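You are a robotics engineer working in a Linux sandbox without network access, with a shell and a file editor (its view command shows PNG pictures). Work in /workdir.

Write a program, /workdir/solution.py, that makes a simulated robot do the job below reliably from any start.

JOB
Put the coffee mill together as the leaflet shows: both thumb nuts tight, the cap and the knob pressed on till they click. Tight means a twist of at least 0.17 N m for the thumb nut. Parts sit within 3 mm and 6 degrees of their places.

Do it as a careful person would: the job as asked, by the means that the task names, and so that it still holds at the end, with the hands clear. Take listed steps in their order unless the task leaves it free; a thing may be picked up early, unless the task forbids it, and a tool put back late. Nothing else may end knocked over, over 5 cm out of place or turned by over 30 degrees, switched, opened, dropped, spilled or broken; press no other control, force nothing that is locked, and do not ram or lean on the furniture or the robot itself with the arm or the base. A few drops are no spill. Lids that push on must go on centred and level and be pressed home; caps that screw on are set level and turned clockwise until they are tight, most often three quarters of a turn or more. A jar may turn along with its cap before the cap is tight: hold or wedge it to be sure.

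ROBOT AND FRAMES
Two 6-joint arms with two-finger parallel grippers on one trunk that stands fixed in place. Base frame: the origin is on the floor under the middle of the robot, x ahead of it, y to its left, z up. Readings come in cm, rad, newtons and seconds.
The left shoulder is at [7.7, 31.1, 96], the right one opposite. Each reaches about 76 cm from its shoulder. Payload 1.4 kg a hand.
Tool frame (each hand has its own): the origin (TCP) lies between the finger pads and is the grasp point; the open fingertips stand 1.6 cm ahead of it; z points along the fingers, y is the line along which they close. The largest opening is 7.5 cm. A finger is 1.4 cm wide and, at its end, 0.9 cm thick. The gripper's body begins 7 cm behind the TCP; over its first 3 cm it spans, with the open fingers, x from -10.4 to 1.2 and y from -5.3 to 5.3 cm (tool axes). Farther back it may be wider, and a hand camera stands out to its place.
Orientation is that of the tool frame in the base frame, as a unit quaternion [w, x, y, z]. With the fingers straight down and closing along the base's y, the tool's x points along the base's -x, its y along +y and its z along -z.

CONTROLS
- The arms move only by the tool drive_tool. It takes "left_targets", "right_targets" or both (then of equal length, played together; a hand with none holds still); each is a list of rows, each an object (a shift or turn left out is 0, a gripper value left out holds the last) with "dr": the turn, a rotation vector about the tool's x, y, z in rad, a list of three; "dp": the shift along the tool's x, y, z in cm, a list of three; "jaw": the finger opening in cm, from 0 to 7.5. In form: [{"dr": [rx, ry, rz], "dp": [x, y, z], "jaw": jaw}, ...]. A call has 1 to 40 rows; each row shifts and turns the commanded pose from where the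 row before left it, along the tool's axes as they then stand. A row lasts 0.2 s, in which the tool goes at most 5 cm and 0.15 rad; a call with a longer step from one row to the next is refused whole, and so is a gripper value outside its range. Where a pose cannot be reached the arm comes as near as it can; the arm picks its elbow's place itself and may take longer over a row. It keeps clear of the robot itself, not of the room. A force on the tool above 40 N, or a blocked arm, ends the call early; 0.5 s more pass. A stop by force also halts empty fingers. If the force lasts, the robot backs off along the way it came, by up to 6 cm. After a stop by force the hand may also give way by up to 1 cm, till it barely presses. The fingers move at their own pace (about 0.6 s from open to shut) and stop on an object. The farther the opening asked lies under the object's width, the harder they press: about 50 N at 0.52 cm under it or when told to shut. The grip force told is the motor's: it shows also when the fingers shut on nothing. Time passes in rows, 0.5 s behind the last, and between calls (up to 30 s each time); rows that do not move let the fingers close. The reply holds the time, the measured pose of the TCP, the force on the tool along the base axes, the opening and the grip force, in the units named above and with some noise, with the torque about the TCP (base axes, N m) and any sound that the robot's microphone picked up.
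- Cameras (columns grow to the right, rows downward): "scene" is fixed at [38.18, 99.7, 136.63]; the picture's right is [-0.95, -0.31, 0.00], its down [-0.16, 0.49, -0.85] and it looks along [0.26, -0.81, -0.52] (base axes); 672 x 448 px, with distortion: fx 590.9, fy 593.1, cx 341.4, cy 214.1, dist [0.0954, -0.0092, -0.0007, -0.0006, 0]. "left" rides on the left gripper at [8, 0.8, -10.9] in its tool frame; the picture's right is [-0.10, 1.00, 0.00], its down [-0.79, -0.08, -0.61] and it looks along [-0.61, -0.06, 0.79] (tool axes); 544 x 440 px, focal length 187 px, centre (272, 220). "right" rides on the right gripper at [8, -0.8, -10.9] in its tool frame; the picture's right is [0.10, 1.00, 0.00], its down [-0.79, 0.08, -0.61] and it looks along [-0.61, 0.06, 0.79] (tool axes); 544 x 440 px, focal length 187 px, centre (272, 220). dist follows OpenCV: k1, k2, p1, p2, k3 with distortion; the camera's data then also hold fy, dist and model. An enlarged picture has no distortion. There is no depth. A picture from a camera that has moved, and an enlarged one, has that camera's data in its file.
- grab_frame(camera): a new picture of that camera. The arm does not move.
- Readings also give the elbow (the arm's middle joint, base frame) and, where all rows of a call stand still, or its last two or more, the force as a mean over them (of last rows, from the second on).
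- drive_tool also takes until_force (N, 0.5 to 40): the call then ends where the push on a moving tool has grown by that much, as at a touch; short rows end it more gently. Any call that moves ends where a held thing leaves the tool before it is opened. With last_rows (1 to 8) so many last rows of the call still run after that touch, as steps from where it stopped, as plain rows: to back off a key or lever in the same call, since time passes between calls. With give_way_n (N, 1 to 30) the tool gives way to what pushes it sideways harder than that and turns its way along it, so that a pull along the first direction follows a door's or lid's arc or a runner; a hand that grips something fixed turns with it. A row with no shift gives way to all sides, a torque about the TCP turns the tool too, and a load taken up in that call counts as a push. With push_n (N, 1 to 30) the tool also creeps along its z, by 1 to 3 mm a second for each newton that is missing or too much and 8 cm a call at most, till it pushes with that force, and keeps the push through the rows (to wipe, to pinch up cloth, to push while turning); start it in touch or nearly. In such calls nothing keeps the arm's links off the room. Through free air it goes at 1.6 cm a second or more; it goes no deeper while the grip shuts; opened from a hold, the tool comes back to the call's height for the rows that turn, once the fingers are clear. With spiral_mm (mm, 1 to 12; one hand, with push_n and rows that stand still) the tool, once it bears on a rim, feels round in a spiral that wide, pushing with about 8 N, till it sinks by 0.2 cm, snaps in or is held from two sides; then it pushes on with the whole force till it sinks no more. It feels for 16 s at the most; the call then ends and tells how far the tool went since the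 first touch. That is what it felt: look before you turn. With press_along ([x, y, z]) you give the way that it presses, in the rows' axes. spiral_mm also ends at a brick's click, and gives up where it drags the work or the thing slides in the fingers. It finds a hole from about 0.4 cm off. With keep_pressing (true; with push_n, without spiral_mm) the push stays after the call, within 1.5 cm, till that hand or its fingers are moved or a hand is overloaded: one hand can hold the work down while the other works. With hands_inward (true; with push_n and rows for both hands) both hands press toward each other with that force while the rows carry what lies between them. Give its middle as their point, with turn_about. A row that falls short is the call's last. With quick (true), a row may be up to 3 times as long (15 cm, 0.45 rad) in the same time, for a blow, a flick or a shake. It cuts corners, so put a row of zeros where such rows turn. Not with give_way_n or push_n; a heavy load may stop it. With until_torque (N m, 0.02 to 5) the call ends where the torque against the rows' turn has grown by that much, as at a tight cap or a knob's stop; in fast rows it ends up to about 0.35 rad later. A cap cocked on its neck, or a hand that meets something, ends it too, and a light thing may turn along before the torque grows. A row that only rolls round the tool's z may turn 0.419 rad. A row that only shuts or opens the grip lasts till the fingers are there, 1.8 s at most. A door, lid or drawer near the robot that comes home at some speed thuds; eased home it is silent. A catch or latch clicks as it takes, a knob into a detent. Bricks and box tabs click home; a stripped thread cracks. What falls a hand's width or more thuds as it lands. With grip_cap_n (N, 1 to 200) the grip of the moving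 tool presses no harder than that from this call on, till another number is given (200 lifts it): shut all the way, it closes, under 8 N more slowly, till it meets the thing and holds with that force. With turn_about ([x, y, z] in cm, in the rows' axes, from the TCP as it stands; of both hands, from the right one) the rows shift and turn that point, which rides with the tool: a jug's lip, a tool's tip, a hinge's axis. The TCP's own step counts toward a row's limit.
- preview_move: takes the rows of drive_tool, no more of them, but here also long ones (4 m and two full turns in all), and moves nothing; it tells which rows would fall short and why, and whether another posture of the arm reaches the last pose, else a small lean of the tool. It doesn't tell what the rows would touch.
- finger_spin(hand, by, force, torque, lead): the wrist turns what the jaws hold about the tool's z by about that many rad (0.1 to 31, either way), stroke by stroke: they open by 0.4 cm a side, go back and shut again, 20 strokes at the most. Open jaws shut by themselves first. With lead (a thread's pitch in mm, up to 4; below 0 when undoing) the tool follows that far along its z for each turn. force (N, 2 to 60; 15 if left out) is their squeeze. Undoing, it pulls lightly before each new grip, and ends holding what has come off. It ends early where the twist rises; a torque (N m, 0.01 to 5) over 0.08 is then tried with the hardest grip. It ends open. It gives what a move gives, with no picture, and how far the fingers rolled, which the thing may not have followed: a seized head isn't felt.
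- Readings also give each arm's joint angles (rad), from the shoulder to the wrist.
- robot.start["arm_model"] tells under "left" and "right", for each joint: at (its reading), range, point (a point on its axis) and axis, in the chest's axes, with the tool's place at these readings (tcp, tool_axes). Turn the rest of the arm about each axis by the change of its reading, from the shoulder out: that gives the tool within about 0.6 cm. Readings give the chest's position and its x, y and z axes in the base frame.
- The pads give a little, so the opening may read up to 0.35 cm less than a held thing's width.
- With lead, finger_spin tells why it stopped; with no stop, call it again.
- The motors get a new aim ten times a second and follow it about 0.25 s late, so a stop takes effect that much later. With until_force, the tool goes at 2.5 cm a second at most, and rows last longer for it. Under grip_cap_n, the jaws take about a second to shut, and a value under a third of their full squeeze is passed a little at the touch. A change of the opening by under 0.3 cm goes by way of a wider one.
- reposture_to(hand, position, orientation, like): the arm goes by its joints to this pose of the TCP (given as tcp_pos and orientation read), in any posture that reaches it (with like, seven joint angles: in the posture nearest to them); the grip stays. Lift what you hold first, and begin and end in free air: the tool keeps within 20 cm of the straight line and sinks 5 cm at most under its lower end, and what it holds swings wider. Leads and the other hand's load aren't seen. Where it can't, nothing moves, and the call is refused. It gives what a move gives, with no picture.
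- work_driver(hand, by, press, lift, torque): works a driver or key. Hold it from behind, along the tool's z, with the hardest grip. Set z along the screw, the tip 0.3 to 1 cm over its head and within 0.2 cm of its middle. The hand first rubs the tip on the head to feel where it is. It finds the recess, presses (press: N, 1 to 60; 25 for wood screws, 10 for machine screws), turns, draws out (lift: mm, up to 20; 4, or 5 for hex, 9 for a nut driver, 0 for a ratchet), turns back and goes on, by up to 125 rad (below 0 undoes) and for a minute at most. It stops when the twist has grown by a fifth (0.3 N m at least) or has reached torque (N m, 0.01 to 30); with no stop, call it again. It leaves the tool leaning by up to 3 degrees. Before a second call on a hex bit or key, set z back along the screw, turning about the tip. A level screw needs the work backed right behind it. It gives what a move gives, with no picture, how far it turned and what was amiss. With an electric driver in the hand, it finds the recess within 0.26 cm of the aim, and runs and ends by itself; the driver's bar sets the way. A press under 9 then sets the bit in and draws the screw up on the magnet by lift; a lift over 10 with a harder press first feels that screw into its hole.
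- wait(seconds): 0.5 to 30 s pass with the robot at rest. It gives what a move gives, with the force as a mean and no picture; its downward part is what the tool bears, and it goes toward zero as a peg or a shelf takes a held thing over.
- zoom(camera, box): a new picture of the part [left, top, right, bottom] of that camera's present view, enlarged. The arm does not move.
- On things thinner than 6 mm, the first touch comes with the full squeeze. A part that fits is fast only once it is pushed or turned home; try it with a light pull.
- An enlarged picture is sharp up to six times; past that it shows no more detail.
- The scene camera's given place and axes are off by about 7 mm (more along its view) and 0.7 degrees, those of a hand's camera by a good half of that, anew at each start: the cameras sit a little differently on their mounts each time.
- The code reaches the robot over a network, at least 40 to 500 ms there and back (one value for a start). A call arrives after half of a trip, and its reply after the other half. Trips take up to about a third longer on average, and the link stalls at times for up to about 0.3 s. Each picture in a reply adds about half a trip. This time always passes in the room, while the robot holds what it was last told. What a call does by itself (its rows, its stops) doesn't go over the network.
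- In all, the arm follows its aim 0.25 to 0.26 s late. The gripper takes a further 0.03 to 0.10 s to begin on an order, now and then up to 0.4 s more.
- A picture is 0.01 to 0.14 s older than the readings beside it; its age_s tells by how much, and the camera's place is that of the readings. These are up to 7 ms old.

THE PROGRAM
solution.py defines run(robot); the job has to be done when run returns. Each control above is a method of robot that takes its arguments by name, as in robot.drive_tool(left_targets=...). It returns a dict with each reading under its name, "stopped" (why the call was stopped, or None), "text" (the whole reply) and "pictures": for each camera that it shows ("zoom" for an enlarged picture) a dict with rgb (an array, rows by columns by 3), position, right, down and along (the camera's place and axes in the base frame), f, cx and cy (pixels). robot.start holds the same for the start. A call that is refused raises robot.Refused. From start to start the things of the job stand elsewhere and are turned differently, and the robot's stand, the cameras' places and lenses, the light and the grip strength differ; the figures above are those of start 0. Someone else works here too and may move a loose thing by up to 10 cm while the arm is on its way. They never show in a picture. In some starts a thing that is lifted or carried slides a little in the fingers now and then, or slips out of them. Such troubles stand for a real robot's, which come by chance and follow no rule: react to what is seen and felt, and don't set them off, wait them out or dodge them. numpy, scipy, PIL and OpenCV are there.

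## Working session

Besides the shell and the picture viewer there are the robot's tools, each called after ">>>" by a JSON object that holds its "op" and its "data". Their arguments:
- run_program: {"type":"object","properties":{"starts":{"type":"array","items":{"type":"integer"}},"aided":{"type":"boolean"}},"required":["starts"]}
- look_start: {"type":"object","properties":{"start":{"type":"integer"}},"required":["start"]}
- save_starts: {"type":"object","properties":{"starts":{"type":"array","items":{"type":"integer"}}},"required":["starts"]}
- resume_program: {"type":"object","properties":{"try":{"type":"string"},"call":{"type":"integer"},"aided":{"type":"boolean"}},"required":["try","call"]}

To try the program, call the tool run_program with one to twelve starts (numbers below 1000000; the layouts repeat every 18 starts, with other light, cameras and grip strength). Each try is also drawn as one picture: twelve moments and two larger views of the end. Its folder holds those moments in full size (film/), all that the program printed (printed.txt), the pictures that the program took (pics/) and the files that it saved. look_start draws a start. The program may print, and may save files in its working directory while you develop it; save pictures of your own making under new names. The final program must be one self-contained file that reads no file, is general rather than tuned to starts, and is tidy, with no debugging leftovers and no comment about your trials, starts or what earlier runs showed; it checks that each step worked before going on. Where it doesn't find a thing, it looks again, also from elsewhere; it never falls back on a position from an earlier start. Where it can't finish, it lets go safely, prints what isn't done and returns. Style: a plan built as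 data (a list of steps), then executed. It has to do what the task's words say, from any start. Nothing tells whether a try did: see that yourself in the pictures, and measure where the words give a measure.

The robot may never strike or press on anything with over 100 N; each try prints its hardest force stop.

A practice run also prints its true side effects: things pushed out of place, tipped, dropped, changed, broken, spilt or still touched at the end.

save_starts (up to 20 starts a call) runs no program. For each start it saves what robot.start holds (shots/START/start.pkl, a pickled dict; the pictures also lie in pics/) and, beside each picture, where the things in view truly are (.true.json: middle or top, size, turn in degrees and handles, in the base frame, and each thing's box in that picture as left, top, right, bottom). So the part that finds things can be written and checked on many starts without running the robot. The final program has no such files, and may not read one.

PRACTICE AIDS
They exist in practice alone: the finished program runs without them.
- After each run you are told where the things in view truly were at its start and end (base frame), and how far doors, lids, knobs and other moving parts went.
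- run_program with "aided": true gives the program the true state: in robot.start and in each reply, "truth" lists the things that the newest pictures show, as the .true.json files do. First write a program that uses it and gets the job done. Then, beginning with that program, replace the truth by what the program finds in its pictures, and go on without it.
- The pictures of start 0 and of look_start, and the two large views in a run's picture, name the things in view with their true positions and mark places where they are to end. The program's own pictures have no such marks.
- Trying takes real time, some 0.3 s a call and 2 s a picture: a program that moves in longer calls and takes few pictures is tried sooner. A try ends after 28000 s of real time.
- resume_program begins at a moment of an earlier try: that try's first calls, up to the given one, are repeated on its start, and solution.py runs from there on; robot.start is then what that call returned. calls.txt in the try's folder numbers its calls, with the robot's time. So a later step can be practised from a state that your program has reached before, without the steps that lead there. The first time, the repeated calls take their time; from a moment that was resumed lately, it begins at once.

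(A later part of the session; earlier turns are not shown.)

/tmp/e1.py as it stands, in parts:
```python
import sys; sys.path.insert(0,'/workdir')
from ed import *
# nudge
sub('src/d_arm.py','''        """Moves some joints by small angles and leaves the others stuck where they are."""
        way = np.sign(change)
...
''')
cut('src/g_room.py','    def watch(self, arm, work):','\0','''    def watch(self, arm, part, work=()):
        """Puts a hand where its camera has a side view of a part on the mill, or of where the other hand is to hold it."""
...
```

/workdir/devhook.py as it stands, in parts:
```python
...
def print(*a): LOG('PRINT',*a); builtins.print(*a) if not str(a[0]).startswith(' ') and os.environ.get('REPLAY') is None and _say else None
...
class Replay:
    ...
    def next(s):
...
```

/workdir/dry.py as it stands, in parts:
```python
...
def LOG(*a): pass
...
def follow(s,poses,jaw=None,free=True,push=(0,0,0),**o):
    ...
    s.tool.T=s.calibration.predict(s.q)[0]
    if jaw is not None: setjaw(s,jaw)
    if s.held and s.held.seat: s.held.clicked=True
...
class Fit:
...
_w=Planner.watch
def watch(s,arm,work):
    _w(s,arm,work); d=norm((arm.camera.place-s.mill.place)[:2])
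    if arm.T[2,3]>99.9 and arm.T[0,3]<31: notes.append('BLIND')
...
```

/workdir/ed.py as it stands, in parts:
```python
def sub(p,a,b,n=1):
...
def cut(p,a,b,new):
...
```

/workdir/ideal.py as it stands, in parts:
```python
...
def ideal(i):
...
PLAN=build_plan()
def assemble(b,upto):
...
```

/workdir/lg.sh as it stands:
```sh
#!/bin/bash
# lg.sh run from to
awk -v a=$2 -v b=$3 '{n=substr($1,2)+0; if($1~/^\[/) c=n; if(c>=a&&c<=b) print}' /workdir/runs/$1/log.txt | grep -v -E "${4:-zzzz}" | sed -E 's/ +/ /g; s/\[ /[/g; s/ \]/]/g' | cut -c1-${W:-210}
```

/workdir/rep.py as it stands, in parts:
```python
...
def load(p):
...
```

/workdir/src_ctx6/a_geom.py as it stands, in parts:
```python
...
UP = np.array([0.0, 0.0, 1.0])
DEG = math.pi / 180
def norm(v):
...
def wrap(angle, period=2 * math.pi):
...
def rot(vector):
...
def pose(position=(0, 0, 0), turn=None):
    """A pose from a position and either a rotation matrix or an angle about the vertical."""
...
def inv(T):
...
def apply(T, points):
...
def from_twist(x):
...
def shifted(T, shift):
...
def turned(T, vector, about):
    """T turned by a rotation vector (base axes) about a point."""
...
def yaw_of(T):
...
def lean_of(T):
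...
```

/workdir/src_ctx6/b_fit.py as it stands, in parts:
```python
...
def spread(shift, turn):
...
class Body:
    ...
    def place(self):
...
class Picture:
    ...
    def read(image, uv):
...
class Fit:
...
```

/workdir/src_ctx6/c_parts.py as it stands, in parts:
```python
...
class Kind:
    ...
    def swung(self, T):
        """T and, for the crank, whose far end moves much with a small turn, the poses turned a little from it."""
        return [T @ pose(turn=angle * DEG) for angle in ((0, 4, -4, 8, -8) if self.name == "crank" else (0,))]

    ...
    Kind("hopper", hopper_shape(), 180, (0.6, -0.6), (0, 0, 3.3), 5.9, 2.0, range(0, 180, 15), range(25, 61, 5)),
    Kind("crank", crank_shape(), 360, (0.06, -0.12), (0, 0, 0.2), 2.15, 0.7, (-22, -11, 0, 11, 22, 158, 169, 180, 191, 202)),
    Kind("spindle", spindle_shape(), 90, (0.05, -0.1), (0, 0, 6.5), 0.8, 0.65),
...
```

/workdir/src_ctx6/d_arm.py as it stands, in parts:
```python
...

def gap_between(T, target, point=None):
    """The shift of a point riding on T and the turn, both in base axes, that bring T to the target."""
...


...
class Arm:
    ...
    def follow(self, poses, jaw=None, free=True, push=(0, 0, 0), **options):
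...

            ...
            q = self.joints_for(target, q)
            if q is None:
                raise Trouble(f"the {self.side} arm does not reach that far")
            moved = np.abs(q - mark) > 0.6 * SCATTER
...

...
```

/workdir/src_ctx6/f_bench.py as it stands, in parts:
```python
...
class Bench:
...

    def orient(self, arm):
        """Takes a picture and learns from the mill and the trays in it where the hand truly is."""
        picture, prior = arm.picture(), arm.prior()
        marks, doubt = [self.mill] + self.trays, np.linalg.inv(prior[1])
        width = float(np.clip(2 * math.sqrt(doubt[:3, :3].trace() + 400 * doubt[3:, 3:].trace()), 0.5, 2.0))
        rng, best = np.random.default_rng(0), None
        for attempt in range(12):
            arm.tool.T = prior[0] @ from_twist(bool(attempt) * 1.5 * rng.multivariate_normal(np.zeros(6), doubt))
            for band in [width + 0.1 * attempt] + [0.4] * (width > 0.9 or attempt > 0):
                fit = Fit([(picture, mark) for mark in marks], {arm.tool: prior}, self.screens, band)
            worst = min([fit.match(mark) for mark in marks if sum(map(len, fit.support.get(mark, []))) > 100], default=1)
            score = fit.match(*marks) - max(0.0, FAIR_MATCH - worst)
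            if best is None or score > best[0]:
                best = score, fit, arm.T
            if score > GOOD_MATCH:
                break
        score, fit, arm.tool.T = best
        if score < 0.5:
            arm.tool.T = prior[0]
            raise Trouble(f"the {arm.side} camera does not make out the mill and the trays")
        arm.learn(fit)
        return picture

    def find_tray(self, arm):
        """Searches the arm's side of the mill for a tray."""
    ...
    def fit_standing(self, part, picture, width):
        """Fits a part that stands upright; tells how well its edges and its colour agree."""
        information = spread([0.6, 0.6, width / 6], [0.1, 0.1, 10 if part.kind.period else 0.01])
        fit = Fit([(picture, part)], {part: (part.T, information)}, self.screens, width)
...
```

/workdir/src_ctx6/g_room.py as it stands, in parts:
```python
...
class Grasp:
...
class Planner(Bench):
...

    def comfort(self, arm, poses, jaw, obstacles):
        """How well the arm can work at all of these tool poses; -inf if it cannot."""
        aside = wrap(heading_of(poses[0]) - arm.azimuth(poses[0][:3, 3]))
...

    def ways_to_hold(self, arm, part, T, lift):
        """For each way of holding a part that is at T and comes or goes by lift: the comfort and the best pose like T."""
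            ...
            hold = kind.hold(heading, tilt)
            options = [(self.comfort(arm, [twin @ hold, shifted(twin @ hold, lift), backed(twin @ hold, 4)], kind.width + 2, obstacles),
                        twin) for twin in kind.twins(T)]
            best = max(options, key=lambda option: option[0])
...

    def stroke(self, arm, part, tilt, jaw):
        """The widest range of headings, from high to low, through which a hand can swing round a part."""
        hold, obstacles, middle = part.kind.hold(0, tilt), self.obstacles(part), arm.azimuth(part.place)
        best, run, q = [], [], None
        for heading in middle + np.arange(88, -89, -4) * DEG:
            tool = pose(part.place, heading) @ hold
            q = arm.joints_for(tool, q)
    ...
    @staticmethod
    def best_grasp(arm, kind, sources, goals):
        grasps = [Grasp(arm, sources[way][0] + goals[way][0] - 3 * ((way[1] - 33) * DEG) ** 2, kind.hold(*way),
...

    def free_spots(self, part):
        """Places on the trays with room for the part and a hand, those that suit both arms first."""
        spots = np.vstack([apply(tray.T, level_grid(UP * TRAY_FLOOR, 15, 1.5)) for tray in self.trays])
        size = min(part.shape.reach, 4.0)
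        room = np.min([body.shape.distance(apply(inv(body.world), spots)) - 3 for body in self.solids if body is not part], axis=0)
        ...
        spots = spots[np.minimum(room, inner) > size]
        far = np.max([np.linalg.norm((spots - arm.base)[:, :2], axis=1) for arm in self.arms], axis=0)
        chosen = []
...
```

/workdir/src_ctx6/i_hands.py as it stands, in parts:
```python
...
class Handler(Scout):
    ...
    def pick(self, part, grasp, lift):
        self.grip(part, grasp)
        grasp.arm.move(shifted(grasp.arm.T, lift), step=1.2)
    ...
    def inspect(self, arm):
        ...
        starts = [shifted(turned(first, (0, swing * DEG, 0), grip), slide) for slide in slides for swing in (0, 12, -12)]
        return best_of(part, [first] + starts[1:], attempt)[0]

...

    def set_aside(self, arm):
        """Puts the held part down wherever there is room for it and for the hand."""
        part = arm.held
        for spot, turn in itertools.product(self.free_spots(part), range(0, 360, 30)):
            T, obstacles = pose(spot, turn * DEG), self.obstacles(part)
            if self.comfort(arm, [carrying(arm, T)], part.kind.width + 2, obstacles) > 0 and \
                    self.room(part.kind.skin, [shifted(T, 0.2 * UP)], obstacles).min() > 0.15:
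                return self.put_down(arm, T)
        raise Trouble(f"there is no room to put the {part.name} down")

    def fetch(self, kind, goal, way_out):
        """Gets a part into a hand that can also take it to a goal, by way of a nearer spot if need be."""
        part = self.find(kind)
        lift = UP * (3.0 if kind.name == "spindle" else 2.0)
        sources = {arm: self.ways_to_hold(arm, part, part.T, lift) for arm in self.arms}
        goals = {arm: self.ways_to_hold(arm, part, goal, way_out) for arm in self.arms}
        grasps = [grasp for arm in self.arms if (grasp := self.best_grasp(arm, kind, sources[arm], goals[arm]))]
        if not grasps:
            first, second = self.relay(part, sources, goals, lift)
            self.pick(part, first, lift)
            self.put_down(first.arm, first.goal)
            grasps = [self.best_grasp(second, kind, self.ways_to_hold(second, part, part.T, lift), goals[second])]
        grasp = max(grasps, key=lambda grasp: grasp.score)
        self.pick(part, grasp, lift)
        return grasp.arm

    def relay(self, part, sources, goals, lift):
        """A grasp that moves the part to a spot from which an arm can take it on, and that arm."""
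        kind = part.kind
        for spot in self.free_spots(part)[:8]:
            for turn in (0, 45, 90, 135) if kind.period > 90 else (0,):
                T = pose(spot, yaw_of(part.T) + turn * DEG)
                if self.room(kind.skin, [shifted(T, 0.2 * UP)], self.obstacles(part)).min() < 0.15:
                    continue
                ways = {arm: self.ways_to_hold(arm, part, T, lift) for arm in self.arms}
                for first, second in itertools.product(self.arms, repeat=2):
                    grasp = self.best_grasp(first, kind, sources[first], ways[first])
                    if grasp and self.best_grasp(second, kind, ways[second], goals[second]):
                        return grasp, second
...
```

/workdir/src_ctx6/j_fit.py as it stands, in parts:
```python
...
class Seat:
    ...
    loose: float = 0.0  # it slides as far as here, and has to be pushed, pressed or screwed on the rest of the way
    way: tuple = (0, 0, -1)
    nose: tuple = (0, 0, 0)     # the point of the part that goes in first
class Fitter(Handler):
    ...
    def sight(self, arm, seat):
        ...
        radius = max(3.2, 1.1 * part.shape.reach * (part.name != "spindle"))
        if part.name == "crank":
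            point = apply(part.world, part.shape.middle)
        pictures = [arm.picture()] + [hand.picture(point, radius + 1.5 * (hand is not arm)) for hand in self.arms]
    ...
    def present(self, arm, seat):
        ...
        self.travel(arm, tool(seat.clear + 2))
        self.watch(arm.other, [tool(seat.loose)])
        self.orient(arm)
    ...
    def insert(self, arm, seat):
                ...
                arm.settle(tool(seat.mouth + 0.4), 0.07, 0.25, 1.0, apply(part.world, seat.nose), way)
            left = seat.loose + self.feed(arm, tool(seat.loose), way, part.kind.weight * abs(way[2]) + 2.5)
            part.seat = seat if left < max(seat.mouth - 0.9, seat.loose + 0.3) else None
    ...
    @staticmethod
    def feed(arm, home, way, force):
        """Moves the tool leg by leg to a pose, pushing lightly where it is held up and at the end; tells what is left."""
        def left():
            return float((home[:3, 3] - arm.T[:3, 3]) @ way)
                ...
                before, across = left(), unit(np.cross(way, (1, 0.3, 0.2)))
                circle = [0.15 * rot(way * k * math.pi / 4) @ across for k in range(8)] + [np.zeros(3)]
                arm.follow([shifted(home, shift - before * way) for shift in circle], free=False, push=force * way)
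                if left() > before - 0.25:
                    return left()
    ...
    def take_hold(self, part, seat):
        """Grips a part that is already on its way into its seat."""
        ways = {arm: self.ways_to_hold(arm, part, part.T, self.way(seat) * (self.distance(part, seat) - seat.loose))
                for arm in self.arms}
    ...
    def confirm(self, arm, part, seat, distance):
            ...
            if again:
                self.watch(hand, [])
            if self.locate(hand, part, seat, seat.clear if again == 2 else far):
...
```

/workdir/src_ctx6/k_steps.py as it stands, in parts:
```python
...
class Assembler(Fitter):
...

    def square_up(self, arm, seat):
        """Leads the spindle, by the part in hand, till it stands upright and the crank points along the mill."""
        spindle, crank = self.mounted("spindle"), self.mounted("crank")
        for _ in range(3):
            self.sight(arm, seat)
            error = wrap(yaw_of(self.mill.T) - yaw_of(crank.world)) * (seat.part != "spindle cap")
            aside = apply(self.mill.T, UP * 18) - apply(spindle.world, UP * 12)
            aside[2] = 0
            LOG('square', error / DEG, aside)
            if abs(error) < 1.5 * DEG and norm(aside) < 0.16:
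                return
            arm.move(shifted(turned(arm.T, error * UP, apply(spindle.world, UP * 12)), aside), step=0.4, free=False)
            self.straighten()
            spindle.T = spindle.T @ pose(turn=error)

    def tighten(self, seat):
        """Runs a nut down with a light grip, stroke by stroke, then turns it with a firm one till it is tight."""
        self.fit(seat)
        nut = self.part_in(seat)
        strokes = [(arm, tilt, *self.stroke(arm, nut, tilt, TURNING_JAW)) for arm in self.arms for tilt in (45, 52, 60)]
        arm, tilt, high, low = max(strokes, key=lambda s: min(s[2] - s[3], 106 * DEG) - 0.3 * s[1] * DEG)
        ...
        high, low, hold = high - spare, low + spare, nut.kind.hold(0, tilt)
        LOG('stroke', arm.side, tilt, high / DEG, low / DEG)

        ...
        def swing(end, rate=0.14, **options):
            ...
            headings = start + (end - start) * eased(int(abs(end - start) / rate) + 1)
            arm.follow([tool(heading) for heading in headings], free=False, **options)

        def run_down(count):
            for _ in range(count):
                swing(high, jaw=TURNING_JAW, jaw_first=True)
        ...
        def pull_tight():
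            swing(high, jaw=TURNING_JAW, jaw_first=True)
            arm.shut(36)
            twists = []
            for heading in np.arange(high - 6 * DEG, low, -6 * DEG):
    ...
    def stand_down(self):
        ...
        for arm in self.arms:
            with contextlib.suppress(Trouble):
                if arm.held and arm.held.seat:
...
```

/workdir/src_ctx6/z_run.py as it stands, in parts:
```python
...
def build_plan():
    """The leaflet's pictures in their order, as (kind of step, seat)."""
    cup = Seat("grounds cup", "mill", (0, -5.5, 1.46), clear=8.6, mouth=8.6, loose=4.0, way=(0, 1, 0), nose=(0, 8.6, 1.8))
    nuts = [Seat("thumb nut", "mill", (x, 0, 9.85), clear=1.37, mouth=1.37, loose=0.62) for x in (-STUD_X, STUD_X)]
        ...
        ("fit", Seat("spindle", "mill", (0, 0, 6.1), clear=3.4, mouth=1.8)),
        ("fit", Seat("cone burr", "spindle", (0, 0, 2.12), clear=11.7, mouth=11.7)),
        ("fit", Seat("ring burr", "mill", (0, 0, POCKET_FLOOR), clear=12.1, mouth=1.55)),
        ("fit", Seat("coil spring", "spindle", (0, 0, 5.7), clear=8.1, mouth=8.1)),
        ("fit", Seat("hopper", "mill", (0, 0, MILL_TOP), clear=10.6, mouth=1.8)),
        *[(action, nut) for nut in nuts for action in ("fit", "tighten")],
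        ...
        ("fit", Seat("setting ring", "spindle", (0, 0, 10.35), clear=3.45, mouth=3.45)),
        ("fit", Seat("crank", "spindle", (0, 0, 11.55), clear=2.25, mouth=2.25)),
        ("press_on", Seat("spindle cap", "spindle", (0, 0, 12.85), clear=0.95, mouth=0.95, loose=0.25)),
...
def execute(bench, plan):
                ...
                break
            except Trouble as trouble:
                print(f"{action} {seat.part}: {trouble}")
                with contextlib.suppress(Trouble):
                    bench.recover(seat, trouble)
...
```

```bash
cd /workdir; sed -i "s#'src/#'#; s#'\\\\0'#None#" /tmp/e1.py; python /tmp/e1.py; cat > /tmp/e2.py <<'E'
import sys; sys.path.insert(0,'/workdir')
from ed import *
# mill may shift
cut('f_bench.py','    def orient(self, arm):','    def find_tray','''    def orient(self, arm):
        """Takes a picture and learns from the mill and the trays in it where the hand truly is, and if the mill has shifted."""
        picture, prior, mill = arm.picture(), arm.prior(), self.mill.T
        priors = {arm.tool: prior, self.mill: (mill, spread([0.03, 0.03, 1e-4], [1e-4, 1e-4, 0.3]))}
        marks, doubt = [self.mill] + self.trays, np.linalg.inv(prior[1])
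        width = float(np.clip(2 * math.sqrt(doubt[:3, :3].trace() + 400 * doubt[3:, 3:].trace()), 0.5, 2.0))
        rng, results = np.random.default_rng(0), []
        for attempt in range(12):
            arm.tool.T = prior[0] @ from_twist(bool(attempt) * 1.5 * rng.multivariate_normal(np.zeros(6), doubt))
            self.mill.T = mill
            for band in [width + 0.1 * attempt] + [0.4] * (width > 0.9 or attempt > 0):
                fit = Fit([(picture, mark) for mark in marks], priors, self.screens, band)
            worst = min([fit.match(mark) for mark in marks if sum(map(len, fit.support.get(mark, []))) > 100], default=1)
            results.append((fit.match(*marks) - max(0.0, FAIR_MATCH - worst), fit, arm.T, self.mill.T))
            if results[-1][0] > GOOD_MATCH:
                break
        score, fit, arm.tool.T, self.mill.T = max(results, key=lambda result: result[0])
        if score < 0.5:
            arm.tool.T, self.mill.T = prior[0], mill
            raise Trouble(f"the {arm.side} camera does not make out the mill and the trays")
        arm.learn(fit)
        return picture

''')
sub('f_bench.py','''        information = spread([0.6, 0.6, width / 6], [0.1, 0.1, 10 if part.kind.period else 0.01])''',
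'''        information = spread([0.6, 0.6, width / 6], [0.1, 2 if part.name == "crank" else 0.1, 10 if part.kind.period else 0.01])''')
sub('c_parts.py','(-22, -11, 0, 11, 22, 158, 169, 180, 191, 202)','(-22, -11, 0, 11, 22, 169, 180, 191)')
sub('c_parts.py','((0, 4, -4, 8, -8) if','((0, 4, -4, 9, -9) if')
sub('i_hands.py','''        return best_of(part, [first] + starts[1:], attempt)[0]''','''        starts += [T for swing in (0, 6, -6) for T in part.kind.swung(turned(first, (0, swing * DEG, 0), grip))[1:]]
        return best_of(part, [first] + starts[1:], attempt)[0]''')
# steady goals
sub('g_room.py','''    def comfort(self, arm, poses, jaw, obstacles):
        """How well the arm can work at all of these tool poses; -inf if it cannot."""''','''    def comfort(self, arm, poses, jaw, obstacles, bend=0.0):
        """How well the arm can work at all of these tool poses, with its elbow bent so far at least; -inf if it cannot."""''')
sub('g_room.py','''            if q is None:
                return -math.inf''','''            if q is None or q[2] < bend:
                return -math.inf''')
sub('g_room.py','def ways_to_hold(self, arm, part, T, lift):','def ways_to_hold(self, arm, part, T, lift, bend=0.0):')
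sub('g_room.py','''            options = [(self.comfort(arm, [twin @ hold, shifted(twin @ hold, lift), backed(twin @ hold, 4)], kind.width + 2, obstacles),
                        twin) for twin in kind.twins(T)]''','''            options = [(self.comfort(arm, [twin @ hold, shifted(twin @ hold, lift), backed(twin @ hold, 4)],
                                     kind.width + 2, obstacles, bend), twin) for twin in kind.twins(T)]''')
sub('i_hands.py','goals = {arm: self.ways_to_hold(arm, part, goal, way_out) for arm in self.arms}','goals = {arm: self.ways_to_hold(arm, part, goal, way_out, ELBOW_STEADY - 0.1) for arm in self.arms}')
cut('g_room.py','    def stroke(self, arm, part, tilt, jaw):','        best, run, q','''    def stroke(self, arm, place, hold, jaw, obstacles):
        """The widest range of headings, from high to low, through which a hand can swing round a place."""
        middle = arm.azimuth(place)
''')
sub('g_room.py','tool = pose(part.place, heading) @ hold','tool = pose(place, heading) @ hold')
cut('i_hands.py','    def set_aside(self, arm):','    def fetch','''    def set_aside(self, arm):
        """Puts the held part down wherever there is room for it and for the hand."""
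        part, obstacles = arm.held, self.obstacles(arm.held)
        for spot in self.free_spots(part):
            poses = [pose(spot, turn * DEG) for turn in range(0, 360, 15)]
            options = [(self.comfort(arm, [carrying(arm, shifted(T, 0.3 * UP))], part.kind.width + 2, obstacles), T) for T in poses
                       if self.room(part.kind.skin, [shifted(T, 0.2 * UP)], obstacles).min() > 0.15]
            comfort, T = max(options, key=lambda option: option[0], default=(-math.inf, None))
            if comfort > -1:
                return self.put_down(arm, T)
        raise Trouble(f"there is no room to put the {part.name} down")

''')
# seats, feed
sub('j_fit.py','''    way: tuple = (0, 0, -1)''','''    rock: float = 0.0   # degrees, by which it is turned to and fro where it catches
    way: tuple = (0, 0, -1)''')
sub('j_fit.py','self.watch(arm.other, [tool(seat.loose)])','self.watch(arm.other, part, [tool(seat.loose), tool(seat.mouth + 0.5)])')
sub('j_fit.py','self.watch(hand, [])','self.watch(hand, part)')
sub('j_fit.py','''            left = seat.loose + self.feed(arm, tool(seat.loose), way, part.kind.weight * abs(way[2]) + 2.5)''',
'''            force, sweep = part.kind.weight * abs(way[2]) + 2.5, min(0.25 + 0.06 * attempt, 0.35 if seat.guide == "spindle" else 0.5)
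            left = seat.loose + self.feed(arm, tool(seat.loose), way, force, sweep, seat.rock * DEG)''')
cut('j_fit.py','    def feed(arm, home, way, force):','        def left():','''    def feed(arm, home, way, force, sweep=0.15, rock=0.0):
        """Moves the tool leg by leg to a pose and tells what is left of the way.

        Where it is held up, it pushes lightly and feels round in a spiral as wide as the sweep, turning to and fro.
        """
''')
sub('j_fit.py','''                circle = [0.15 * rot(way * k * math.pi / 4) @ across for k in range(8)] + [np.zeros(3)]
                arm.follow([shifted(home, shift - before * way) for shift in circle], free=False, push=force * way)
''','''                here, pivot = shifted(home, -before * way), (arm.held or arm.tool).place
                arm.follow([shifted(turned(here, rock * math.sin(4 * a) * way, pivot), sweep * math.sin(a) * rot(7 * a * way) @ across)
                            for a in np.linspace(0, math.pi, 30)], free=False, push=force * way)
''')
sub('z_run.py','loose=4.0','loose=4.6')
sub('z_run.py','clear=11.7, mouth=11.7)','clear=11.7, mouth=11.7, rock=6)')
sub('z_run.py','clear=12.1, mouth=1.55)','clear=12.1, mouth=1.55, rock=3)')
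sub('z_run.py','clear=10.6, mouth=1.8)','clear=10.6, mouth=1.8, rock=1.5)')
sub('z_run.py','clear=2.25, mouth=2.25)','clear=2.25, mouth=2.25, rock=6)')
# square up at the cone
sub('k_steps.py','''            if part.name == "crank":
                self.square_up''','''            if part.kind.period and seat.guide == "spindle":
                self.square_up''')
cut('k_steps.py','    def square_up','    def tighten','''    def square_up(self, arm, seat):
        """Leads the spindle, by the part in hand, till it stands upright and square to the mill, the crank along it."""
        spindle = self.mounted("spindle")
        pointer = spindle if seat.part == "cone burr" else self.mounted("crank")
        for _ in range(3):
            self.sight(arm, seat)
            error = wrap(yaw_of(self.mill.T) - yaw_of(pointer.world)) * (seat.part != "spindle cap")
            middle = apply(spindle.world, UP * (arm.held.place - spindle.place))
            aside = (self.mill.place - middle) * (1, 1, 0)
            LOG('square', error / DEG, aside)
            if abs(error) < (4 if pointer is spindle else 1.5) * DEG and norm(aside) < 0.16:
                return
            arm.move(shifted(turned(arm.T, error * UP, middle), aside), step=0.4, free=False)
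            self.straighten()
            spindle.T = spindle.T @ pose(turn=error)

''')
cut('k_steps.py','        strokes = [(arm, tilt','        LOG(\'stroke\'','''        holds = [shifted(nut.kind.hold(0, tilt), (0.4, 0, 0)) for tilt in (45, 52, 60)]
        strokes = [(arm, hold, *self.stroke(arm, self.at(seat, seat.loose)[:3, 3], hold, TURNING_JAW, self.obstacles(nut)))
                   for arm in self.arms for hold in holds]
        arm, hold, high, low = max(strokes, key=lambda s: min(s[2] - s[3], 106 * DEG) + 0.3 * lean_of(s[1]))
        if high - low < 20 * DEG:
            raise Trouble("no hand has room to turn the thumb nut")
        spare = max(0.0, high - low - 94 * DEG) / 2
        high, low = high - spare, low + spare
''')
sub('k_steps.py',"LOG('stroke', arm.side, tilt,","LOG('stroke', arm.side, 180 - lean_of(hold) / DEG,")
sub('k_steps.py','''            arm.follow([tool(heading) for heading in headings], free=False, **options)
''','''            arm.follow([tool(heading) for heading in headings], free=False, **options)
            if arm.jaw < nut.kind.width - 0.6 or norm(gap_between(arm.T, tool(end), nut.place)[:3]) > 1.0:
                raise Trouble("the fingers came off the thumb nut")
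''')
sub('k_steps.py','''            arm.shut(36)
''','''            with contextlib.suppress(Slipped):
                arm.shut(36)
''')
sub('z_run.py','''            except Trouble as trouble:
                print(f"{action} {seat.part}: {trouble}")
                with contextlib.suppress(Trouble):''','''            except FAULTS as trouble:
                print(f"{action} {seat.part}: {trouble}")
                with contextlib.suppress(*FAULTS):''')
sub('z_run.py','''    except Trouble as trouble:
        print(trouble)''','''    except FAULTS as trouble:
        print(trouble)''')
sub('k_steps.py','contextlib.suppress(Trouble)','contextlib.suppress(*FAULTS)',0)
sub('d_arm.py','''def gap_between(T''','''FAULTS = Trouble, ArithmeticError, LookupError, StopIteration, ValueError


def gap_between(T''')
E
python /tmp/e2.py; tail -12 dry.py; sed -i 's/^def watch(s,arm,work):/def watch(s,arm,*work):/; s/_w(s,arm,work);/_w(s,arm,*work);/' dry.py; export OMP_NUM_THREADS=1; time python dry.py 6
```

```text
    for b.action,seat in PLAN[first:last]:
        if rng and b.action in('fit','press_on') and seat.part!='spindle' and rng.random()<.5: displace(seat.part); notes.append('*')
        getattr(b,b.action)(seat)
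    b.stand_down(); res='ok'
except Trouble as e:
    res=f'FAIL {b.action} {seat.part}: {e}'; tb=sys.exc_info()[2]; names=[]
    while tb.tb_next: tb=tb.tb_next; names.append(tb.tb_frame.f_code.co_name)
    L=tb.tb_frame.f_locals
    if 'nodes' in L:
        a=L['arm']; print(names,'nodes',[T[:3,3].round().tolist() for T in L['nodes']],'reached',L['reached'],'ends',[round(r,2) for _,r in L['ends']],'apart',L['apart'],'other',a.other.T[:3,3],'gap',a.gap_to_other(a.joints_for(L['goal'])),heading_of(a.T)/DEG,heading_of(L['goal'])/DEG)
        for T in (a.T,L['goal']): print({o.name:round(r,2) for o,r in zip(L['obstacles']+[Body('table')],b.room(L['points'],[T],L['obstacles'])[:,0]) if r<3})
print(i,res,'rows',stats['rows'],'gap %.1f'%stats['mingap'],'cpu %.0f'%(time.process_time()-t),' '.join(notes))
6 FAIL tighten thumb nut: the fingers came off the thumb nut rows 541 gap 12.4 cpu 38 ds cup:l45(2.4) pindle:l35(2.7) e burr:l40(2.6) g burr:l45(1.4) spring:l35(1.7) hopper:r50(1.9) mb nut:l50(1.3)
real	0m39.540s
user	0m38.860s
sys	0m0.158s
```

```bash
cd /workdir; sed -i 's/if jaw is not None: setjaw(s,jaw)/if jaw is not None: setjaw(s,jaw or 2.2)/' dry.py; export OMP_NUM_THREADS=1; time (seq 0 17 | xargs -P2 -I{} python dry.py {} 2>&1 | sed -E 's/ [a-z]* ?([a-z]+):/ \1:/g' | cut -c1-260)
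```

```text
Still running in the background as job /tmp/bash_jobs.1000/8f1741500745 (pid 7152).
```

```bash
cd /workdir; grep -l "left the tool" runs/*/log.txt | tr '\n' ' '; n=$(grep -m1 "slipped out" runs/022_start31/log.txt | sed -E 's/\[([0-9]+) .*/\1/'); W=230 ./lg.sh 022_start31 $((n-6)) $((n+2)) "learn|orient|Fit" | sed -E 's/sag \[[^]]*\]//' | head -20; echo; for f in runs/02[0-4]*/log.txt; do python - $f <<'E'
import sys,re,numpy as np
out=[];last=None
for l in open(sys.argv[1]):
    if '] pick' in l: last=None; name=l.split('pick ')[1][:14]
    if ' inspect ' in l:
        v=np.array(l.split('inhand [')[1].split(']')[0].split(),float)
        if abs(v[2])>0.35 and 'cone' not in name or max(abs(v[3]),abs(v[4]))>5: out.append(name+str(v[:5].round(1)))
if out: print(sys.argv[1].split('/')[1],' '.join(out)[:420])
E
done
```

```text
runs/016_start3/log.txt runs/022_start31/log.txt runs/024_start42/log.txt runs/024_start43/log.txt runs/024_start45/log.txt runs/024_start46/log.txt runs/024_start47/log.txt runs/024_start48/log.txt [319 438s] play right 4 at [59.21 -17.05 79.12] lag [0.31 0.53 -0.35 -0.25 0.37 0.32]  F [-1.7 -0.3 1.2] jaw 7.5
[320 438s] play right 1 at [59.05 -16.95 78.99] lag [0.23 0.59 -0.38 0.54 -0.36 0.32]  F [-1.3 -0.4 0.6] jaw 7.5
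[320 438s] settle True 1 [-0.04 -0.06 -0.03 -0.06 -0.13 -0.11]
[321 440s] play right 0 at [59.05 -16.91 78.97] lag [0.24 0.55 -0.34 0.51 -0.19 0.32]  F [-0.5 -1.2 0.8] jaw 5.87
[322 441s] play right 3 at [59.07 -17.11 81.07] lag [-0.07 -0.54 0.15 0.37 -0.17 0.39]  F [1.3 0.6 -3.6] jaw 5.87
[323 441s] inspect 0.7639565557793854 inhand [0.15 0.01 0.01 -0.81 0.2 -104.69]
[323 441s] route left [[30.0, 42.0, 100.0]] cpu 0.3
[324 446s] play left 15 at [29.89 42.11 100.25] lag [0.05 -0.23 -0.5 0.39 -0.27 -0.14]  F [-0.1 -1.4 -1.7] jaw 7.48
[324 446s] route right [[45.0, 9.0, 105.0], [50.0, 14.0, 101.0]] cpu 0.5
[325 449s] TEXT ['stopped in row 8 (right hand): the held thing left the tool; the commanded pose is now the measured one'] stopped in row 8 (right hand): the held thing left the tool; the commanded pose is now the measured one
[325 449s] PRINT fit hopper: the part slipped out of the right hand
[326 450s] STATE hopper 326
[326 450s] === STEP fit hopper
[326 450s] route right [[45.0, 9.0, 105.0], [50.0, 14.0, 101.0]] cpu 0.5
[327 454s] PRINT fit hopper: the part slipped out of the right hand

021_start15 setting ring r[ 0.2  0.  -0.4 -0.2 -0.6] setting ring r[ 0.3  0.  -0.4 -0.   1. ]
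021_start6 coil spring le[-0.3 -0.   0.2 11.9 -2.2]
022_start22 crank left sco[ 0.5 -0.  -0.4 -0.3  0.5]
022_start26 coil spring le[-0.  -0.1 -0.  13.4  0.6]
024_start41 coil spring le[ 0.8 -0.  -0.5 11.  -2.5] coil spring le[ 1.  -0.  -0.4  0.2  0.6]
024_start42 coil spring le[ 0.5  0.  -0.1 12.4 -1.9]
024_start43 spindle left s[ 0.2 -0.   0.5  0.8 -0.1] spindle left s[ 0.2 -0.   0.5 -0.5  0.1] coil spring le[-0.  -0.   0.  16.3 -0.7] crank right sc[ -0.7   0.   -0.2 -11.4   1.1]
024_start48 setting ring l[ 0.6  0.  -0.4  1.8 -0.2] setting ring l[ 0.9 -0.  -0.4 -2.1 -0.2]
024_start53 spindle left s[ 0.1 -0.   0.5  0.6  0.3] spindle left s[ 0.2 -0.   0.4  0.6  0.2]
```

```bash
cat /tmp/bash_jobs.1000/8f1741500745/stdout | sed -E 's/ rows [0-9]+//; s/\(([-0-9.]+)\)/\/\1/g; s/([a-z]{2})[a-z]*:/\1:/g' | cut -c1-220; cd /workdir; python - <<'E'
import pickle,numpy as np
f=open('runs/022_start31/replies.pkl','rb')
for k in range(326):
    n,kw,r=pickle.load(f)
    if k in(322,324,325): print(k,n,r['clock'],r['right_tcp_pos'],r['right_grip_width'],r['right_gripper_force'],[l for l in r['text'].split('\n') if 'heard' in l], len(kw.get('right_targets',[])))
E
```

```text
0 ok gap 8.8 cpu 97 cu:l45/2.3 e:l40/2.6 bu:l40/2.6 bu:l50/1.5 g:l30/1.7 r:r55/2.2 nu:l45/1.6 nu:l50/0.8 w47 co:l40/2.2 ri:r50/-0.2 k:l35/1.3 ca:r50/1.1 kn:r40/2.6
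1 ok gap 8.7 cpu 106 cu:l45/2.3 e:l35/2.6 bu:l40/2.6 bu:l50/1.5 g:l30/1.7 r:l60/1.1 nu:l45/1.6 nu:l50/0.8 w47 co:l35/2.3 ri:r30/0.1 ri:l30/0.4 k:l35/1.3 ca:l50/1.1 kn:r50/2.4
2 ok gap 10.4 cpu 91 cu:l45/2.3 e:l35/2.7 bu:l40/2.6 bu:l40/1.4 g:l30/1.7 r:l60/1.7 nu:l45/1.5 nu:l50/1.2 w47 co:l35/2.3 ri:l45/-0.1 k:l45/0.9 ca:l45/1.2 kn:r40/2.6
3 ok gap 9.4 cpu 84 cu:l45/2.3 e:l35/2.6 bu:l40/2.6 bu:l50/1.5 g:l30/2.3 r:r55/2.2 nu:l45/2.3 nu:l50/1.5 w47 co:l40/2.2 ri:r45/-1.0 k:l35/1.3 ca:r45/0.2 kn:r40/2.7
4 ok gap 8.8 cpu 82 cu:l45/2.2 e:l35/2.6 bu:l40/2.6 bu:l40/1.4 g:l30/1.7 r:r50/2.4 nu:l35/1.7 nu:l50/0.7 w47 co:l30/2.3 ri:l45/0.1 k:l30/1.4 ca:l40/1.4 kn:r40/2.6
5 ok gap 8.7 cpu 92 cu:l45/2.3 e:l35/2.7 bu:l40/2.6 bu:r50/1.5 g:l30/2.3 r:l50/2.4 nu:l45/2.2 nu:l20/1.6 w41 co:l30/2.3 ri:l40/-0.7 k:l40/1.2 ca:l35/0.5 kn:r40/2.6
6 ok gap 10.0 cpu 51 cu:l45/2.4 e:l35/2.7 bu:l40/2.6 bu:l45/1.4 g:l35/1.7 r:r50/1.9 nu:l50/1.3 nu:l50/1.3 w47 co:r45/2.1 ri:r45/0.1 k:r45/0.8 ca:r45/1.3 kn:r35/2.7
Traceback (most recent call last):
  File "/workdir/dry.py", line 55, in <module>
    getattr(b,b.action)(seat)
    ~~~~~~~~~~~~~~~~~~~^^^^^^
  File "solution_src", line 1834, in press_on
  File "solution_src", line 1762, in bring
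  File "solution_src", line 1551, in fetch
  File "solution_src", line 1438, in find
  File "solution_src", line 1424, in look_over
  File "solution_src", line 1149, in find_part
AttributeErr: 'NoneType' object has no attribute 'project'
8 ok gap 11.4 cpu 77 cu:l45/2.3 e:l40/2.6 bu:l40/2.6 bu:l50/1.5 g:l35/2.3 r:r45/2.5 nu:l45/2.2 nu:l50/1.5 w47 co:r40/2.2 ri:r40/-0.8 k:l40/1.2 ca:r40/0.5 kn:r35/2.7
9 ok gap 9.8 cpu 96 cu:l45/2.2 e:l35/2.6 bu:l40/2.6 bu:l50/1.4 g:l30/1.7 r:r55/2.2 nu:l45/1.7 nu:l25/1.2 co:l35/2.3 ri:r45/-0.1 k:l30/1.3 ca:l45/1.3 kn:r40/2.6
10 ok gap 9.0 cpu 92 cu:l45/2.2 e:l35/2.6 bu:l40/2.6 bu:l50/1.3 g:l30/2.3 r:r55/2.2 nu:l45/2.3 nu:l20/2.1 w41 co:l35/2.2 ri:l45/-1.1 k:l30/1.3 ca:l45/0.3 kn:r45/2.6
11 ok gap 9.0 cpu 79 cu:l45/2.3 e:l35/2.7 bu:l40/2.6 bu:l40/1.4 g:l30/1.7 r:r55/1.6 nu:l45/1.5 nu:l20/1.2 w41 co:l35/2.3 ri:l45/-1.0 k:l40/1.1 ca:l50/1.1 kn:r45/2.6
12 ok gap 9.8 cpu 90 cu:l45/2.1 e:l35/2.5 bu:l40/2.5 bu:l50/1.4 g:l30/1.7 r:l55/2.1 nu:l35/1.7 nu:l25/1.6 w41 co:l30/2.3 ri:l35/0.4 k:l30/1.3 ca:l40/1.4 kn:r50/2.4
13 ok gap 8.5 cpu 92 cu:l45/2.3 e:l35/2.6 bu:l40/2.6 bu:l40/1.4 g:l30/1.7 r:r60/1.7 nu:l45/1.6 nu:l20/1.2 w41 co:l35/2.3 ri:l45/-0.1 k:l35/1.2 ca:l45/1.3 kn:r45/2.6
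14 FAIL cr: no hand can take the crank to its place gap 8.7 cpu 77 cu:l45/2.3 e:l35/2.6 bu:l40/2.6 bu:l50/1.4 g:l30/1.7 r:r50/2.2 nu:l45/1.6 nu:l50/0.8 w47 co:r45/2.1 ri:r45/0.1
15 ok gap 8.8 cpu 71 cu:l45/2.2 e:l35/2.5 bu:l40/2.6 bu:r50/1.5 g:l30/1.7 r:r45/2.5 nu:l35/1.8 nu:l50/0.6 w47 co:r40/2.2 ri:r40/0.3 k:l40/1.4 ca:r40/1.4 kn:r40/2.6
16 ok gap 9.5 cpu 65 cu:l45/2.3 e:l40/2.5 bu:l40/2.6 bu:r50/1.5 g:l35/1.7 r:r45/2.5 nu:l45/1.7 nu:l50/0.8 w47 co:r40/2.2 ri:r40/0.3 k:l40/1.3 ca:r40/1.4 kn:r35/2.7
17 ok gap 8.6 cpu 96 cu:l45/2.2 e:l35/2.6 bu:l40/2.6 bu:l40/1.3 g:l30/1.7 r:l45/2.6 nu:l45/1.6 nu:l20/1.6 w41 co:l30/2.3 ri:l35/0.4 k:l30/1.3 ca:l30/1.5 kn:l45/2.6 w41
322 drive_tool 441.4 [59.16, -16.68, 81.52] 5.87 31.9 [] 3
324 drive_tool 446.3 [59.16, -16.69, 81.52] 5.87 32.6 [] 0
325 drive_tool 449.1 [56.0, -7.78, 91.37] 1.71 0.0 [] 21
```

```bash
cd /workdir; export OMP_NUM_THREADS=1; cat > /tmp/c14.py <<'E'
exec(open('/workdir/ideal.py').read())
for i in (14,6,15,8,2):
    b=ideal(i); assemble(b,13); seat=PLAN[13][1]; part=next(p for p in b.parts if p.name=='crank')
    print(i,'mill',b.mill.place,yaw_of(b.mill.T)/DEG,'crank',part.place,yaw_of(part.T)/DEG)
    for arm in b.arms:
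        S=b.ways_to_hold(arm,part,part.T,2*UP)
        for bend in(0,.7,.8):
            Gs=b.ways_to_hold(arm,part,b.at(seat,0),4.25*UP,bend)
            print('  ',arm.side,bend,'src',sorted({k[0] for k in S}),'goal',sorted({k[0] for k in Gs}),'both',len(set(S)&set(Gs)))
E
python /tmp/c14.py
```

```text
14 mill [52.6  8.5 74. ] -91.0 crank [ 48.05 -14.79  75.5 ] -106.0
   left 0 src [] goal [0, 11, 22] both 0
   left 0.7 src [] goal [0, 11, 22] both 0
   left 0.8 src [] goal [11, 22] both 0
   right 0 src [169, 180, 191] goal [169] both 1
   right 0.7 src [169, 180, 191] goal [169] both 1
   right 0.8 src [169, 180, 191] goal [] both 0
6 mill [54.9  4.8 74. ] -117.0 crank [ 44.4  -19.97  75.5 ] -85.0
   left 0 src [0, 11, 22] goal [] both 0
   left 0.7 src [0, 11, 22] goal [] both 0
   left 0.8 src [0, 11, 22] goal [] both 0
   right 0 src [22, 169, 180] goal [169, 180, 191] both 5
   right 0.7 src [22, 169, 180] goal [169, 180, 191] both 4
   right 0.8 src [22, 169, 180] goal [169, 180] both 3
15 mill [52.7  4.5 74. ] -80.0 crank [ 44.36 -20.9   75.5 ] -81.0
   left 0 src [-11, 0, 11, 22] goal [-11, 0, 11, 22] both 12
   left 0.7 src [-11, 0, 11, 22] goal [-11, 0, 11, 22] both 11
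   left 0.8 src [-11, 0, 11, 22] goal [0, 11, 22] both 9
   right 0 src [11, 22, 169] goal [] both 0
   right 0.7 src [11, 22, 169] goal [] both 0
   right 0.8 src [11, 22, 169] goal [] both 0
8 mill [52.8  3.4 74. ] -98.0 crank [ 43.54 -17.56  75.5 ] -89.0
   left 0 src [0, 11, 22] goal [11, 22] both 6
   left 0.7 src [0, 11, 22] goal [11, 22] both 4
   left 0.8 src [0, 11, 22] goal [11, 22] both 4
   right 0 src [169, 180, 191] goal [169, 180] both 5
   right 0.7 src [169, 180, 191] goal [169, 180] both 3
   right 0.8 src [169, 180, 191] goal [169, 180] both 3
2 mill [51.9 13.8 74. ] -100.0 crank [ 40.1  -13.66  75.5 ] -90.0
   left 0 src [-22, -11, 0, 11, 22] goal [11, 22] both 9
   left 0.7 src [-22, -11, 0, 11, 22] goal [11, 22] both 8
   left 0.8 src [-22, -11, 0, 11, 22] goal [11, 22] both 7
   right 0 src [169, 180, 191] goal [169] both 1
   right 0.7 src [169, 180, 191] goal [] both 0
   right 0.8 src [169, 180, 191] goal [] both 0
```

```bash
cd /workdir; export OMP_NUM_THREADS=1; cat > /tmp/e3.py <<'E'
import sys; sys.path.insert(0,'/workdir')
from ed import *
cut('g_room.py','    def ways_to_hold(','    def stroke(','''    def ways_to_hold(self, part, T, lift, bend=0.0):
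        """For each way of holding a part that is at T and comes or goes by lift: the comfort and the best pose like T."""
        kind, obstacles, ways = part.kind, self.obstacles(part), {}
        for arm, heading, tilt in itertools.product(self.arms, kind.headings, kind.tilts):
            hold = kind.hold(heading, tilt)
            options = [(self.comfort(arm, [twin @ hold, shifted(twin @ hold, lift), backed(twin @ hold, 4)],
                                     kind.width + 2, obstacles, bend), twin) for twin in kind.twins(T)]
            best = max(options, key=lambda option: option[0])
            if best[0] > -math.inf:
                ways[arm, heading, tilt] = best
        return ways

''')
cut('g_room.py','    def best_grasp(','    def free_spots','''    def best_grasp(kind, sources, goals):
        """The best of the ways to hold a part that suit both its source and its goal, or None."""
        grasps = [Grasp(way[0], sources[way][0] + goals[way][0] - 3 * ((way[2] - 33) * DEG) ** 2, kind.hold(*way[1:]),
                        sources[way][1], goals[way][1]) for way in sources if way in goals]
        return max(grasps, key=lambda grasp: grasp.score, default=None)

''')
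cut('i_hands.py','    def fetch(',None,'''    def fetch(self, kind, goal, way_out):
        """Gets a part into a hand that can also take it to a goal, by way of a nearer spot if need be."""
        part = self.find(kind)
        lift = UP * (3.0 if kind.name == "spindle" else 2.0)
        sources = self.ways_to_hold(part, part.T, lift)
        for bend in (ELBOW_STEADY - 0.1, 0.0):
            goals = self.ways_to_hold(part, goal, way_out, bend)
            if not self.best_grasp(kind, sources, goals) and (grasp := self.relay(part, sources, goals, lift)):
                self.pick(part, grasp, lift)
                self.put_down(grasp.arm, grasp.goal)
                sources = self.ways_to_hold(part, part.T, lift)
            if grasp := self.best_grasp(kind, sources, goals):
                self.pick(part, grasp, lift)
                return grasp.arm
        raise Trouble(f"no hand can take the {kind.name} to its place")

    def relay(self, part, sources, goals, lift):
        """A grasp that moves the part to a spot from which a hand can take it on to its goal, or None."""
        kind, obstacles = part.kind, self.obstacles(part)
        spots = self.free_spots(part)[:10] if sources and goals and kind.name != "spindle" else []
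        for spot, turn in itertools.product(spots, (0, 35, -35, 70, -70) if kind.period > 90 else (0,)):
            T = pose(spot, yaw_of(part.T) + turn * DEG)
            if self.room(kind.skin, [shifted(T, 0.2 * UP)], obstacles).min() > 0.15:
                ways = self.ways_to_hold(part, T, lift)
                if self.best_grasp(kind, ways, goals) and (grasp := self.best_grasp(kind, sources, ways)):
                    return grasp
        return None
''')
cut('j_fit.py','        ways = {arm: self.ways_to_hold(arm, part, part.T, self.way','        self.grip(part, grasp)','''        ways = self.ways_to_hold(part, part.T, self.way(seat) * (self.distance(part, seat) - seat.loose))
        grasp = self.best_grasp(part.kind, ways, ways)
        if grasp is None:
            raise Trouble(f"no hand can get at the {part.name}")
''')
E
python /tmp/e3.py; cat > /tmp/c14.py <<'E'
exec(open('/workdir/ideal.py').read())
for i in (14,):
    b=ideal(i); assemble(b,13); seat=PLAN[13][1]; part=next(p for p in b.parts if p.name=='crank')
    S=b.ways_to_hold(part,part.T,2*UP); Gs=b.ways_to_hold(part,b.at(seat,0),4.25*UP,.8)
    print([ (k[0].side[0],)+k[1:] for k in S]); print([ (k[0].side[0],)+k[1:] for k in Gs])
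    print(np.array(b.free_spots(part)[:10])[:,:2].round().tolist(), [t.place for t in b.trays])
    for spot in b.free_spots(part)[:3]:
      for turn in (0,35,70):
        T=pose(spot,yaw_of(part.T)+turn*DEG); W=b.ways_to_hold(part,T,2*UP)
        print(spot,turn,b.room(part.kind.skin,[shifted(T,.2*UP)],b.obstacles(part)).min().round(2),sorted({(k[0].side[0],k[1]) for k in W}))
E
python /tmp/c14.py
```

```text
[('r', 169, 20), ('r', 169, 25), ('r', 169, 30), ('r', 169, 35), ('r', 169, 40), ('r', 169, 45), ('r', 169, 50), ('r', 180, 20), ('r', 180, 25), ('r', 180, 30), ('r', 180, 35), ('r', 180, 40), ('r', 180, 45), ('r', 180, 50), ('r', 191, 20), ('r', 191, 25), ('r', 191, 30), ('r', 191, 35), ('r', 191, 40), ('r', 191, 45), ('r', 191, 50)]
[('l', 11, 40), ('l', 11, 45), ('l', 11, 50), ('l', 22, 35), ('l', 22, 40), ('l', 22, 45), ('l', 22, 50)]
[[43.0, 29.0], [48.0, 29.0], [63.0, -17.0], [44.0, 34.0], [52.0, 29.0], [48.0, 34.0], [65.0, -21.0], [57.0, 29.0], [44.0, 38.0], [53.0, 33.0]] [array([54.3, 34.7, 74. ]), array([ 56.54, -21.42,  74.  ])]
[43.41 29.45 74.5 ] 0 0.12 [('l', 22), ('l', 169), ('l', 180)]
[43.41 29.45 74.5 ] 35 0.12 [('l', -11), ('l', 0), ('l', 11), ('l', 22)]
[43.41 29.45 74.5 ] 70 0.2 [('l', -22), ('l', -11), ('l', 0), ('l', 11), ('l', 22)]
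[47.9  29.13 74.5 ] 0 0.12 [('l', 22), ('l', 169), ('l', 180)]
[47.9  29.13 74.5 ] 35 0.12 [('l', -11), ('l', 0), ('l', 11), ('l', 22)]
[47.9  29.13 74.5 ] 70 0.2 [('l', -22), ('l', -11), ('l', 0), ('l', 11), ('l', 22)]
[ 62.52 -16.89  74.5 ] 0 0.2 [('r', 169), ('r', 180)]
[ 62.52 -16.89  74.5 ] 35 0.2 [('r', 22)]
[ 62.52 -16.89  74.5 ] 70 0.2 [('r', -11), ('r', 0), ('r', 11), ('r', 22)]
```

```bash
cd /workdir; export OMP_NUM_THREADS=1; cat > /tmp/e4.py <<'E'
import sys; sys.path.insert(0,'/workdir')
from ed import *
cut('g_room.py','        size = min(part.shape.reach, 4.0)','        far = np.max','''        room = np.min([body.shape.distance(apply(inv(body.world), spots)) - 2 for body in self.solids if body is not part], axis=0)
        inner = np.max([(TRAY.high - np.abs(apply(inv(tray.T), spots)))[:, :2].min(1) - 1.3 for tray in self.trays], axis=0)
        spots = spots[np.minimum(room, inner) > min(part.shape.high[:2]) + 0.5]
''')
sub('i_hands.py','self.free_spots(part)[:10]','self.free_spots(part)[:12]')
E
python /tmp/e4.py; python /tmp/c14.py | tail -10; (STEPS=13,14 python dry.py 14 & STEPS=12,16 MOVE=1 python dry.py 6; wait) | cut -c1-250
```

```text
[[47.0, -9.0], [52.0, -11.0], [54.0, -14.0], [43.0, -25.0], [58.0, -12.0], [42.0, 27.0], [53.0, -19.0], [46.0, 26.0], [51.0, -23.0], [58.0, -17.0]] [array([54.3, 34.7, 74. ]), array([ 56.54, -21.42,  74.  ])]
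[47.48 -9.46 74.5 ] 0 -0.22 [('r', 169), ('r', 180), ('r', 191)]
[47.48 -9.46 74.5 ] 35 -0.31 [('l', 0), ('l', 11), ('l', 22), ('r', 22), ('r', 169), ('r', 180)]
[47.48 -9.46 74.5 ] 70 0.2 [('l', -22), ('l', -11), ('l', 0), ('l', 11), ('l', 22), ('r', -22), ('r', -11), ('r', 0), ('r', 11), ('r', 22)]
[ 51.81 -10.7   74.5 ] 0 0.2 [('r', 169), ('r', 180), ('r', 191)]
[ 51.81 -10.7   74.5 ] 35 0.2 [('l', 22), ('r', 22), ('r', 169)]
[ 51.81 -10.7   74.5 ] 70 0.2 [('l', -22), ('l', -11), ('l', 0), ('l', 11), ('l', 22), ('r', -22), ('r', -11), ('r', 0), ('r', 11), ('r', 22)]
[ 53.87 -14.41  74.5 ] 0 0.2 [('r', 169), ('r', 180), ('r', 191)]
[ 53.87 -14.41  74.5 ] 35 -0.75 [('l', 22), ('r', 11), ('r', 22), ('r', 169)]
[ 53.87 -14.41  74.5 ] 70 0.2 [('l', -22), ('l', -11), ('l', 0), ('l', 11), ('l', 22), ('r', -22), ('r', -11), ('r', 0), ('r', 11), ('r', 22)]
14 ok rows 178 gap 10.0 cpu 13 crank:r30(-0.2) crank:l35(0.4)
6 ok rows 281 gap 12.4 cpu 22 g ring:r45(0.1) crank:r45(0.8) * le cap:r45(1.2) k knob:r35(2.7)
```

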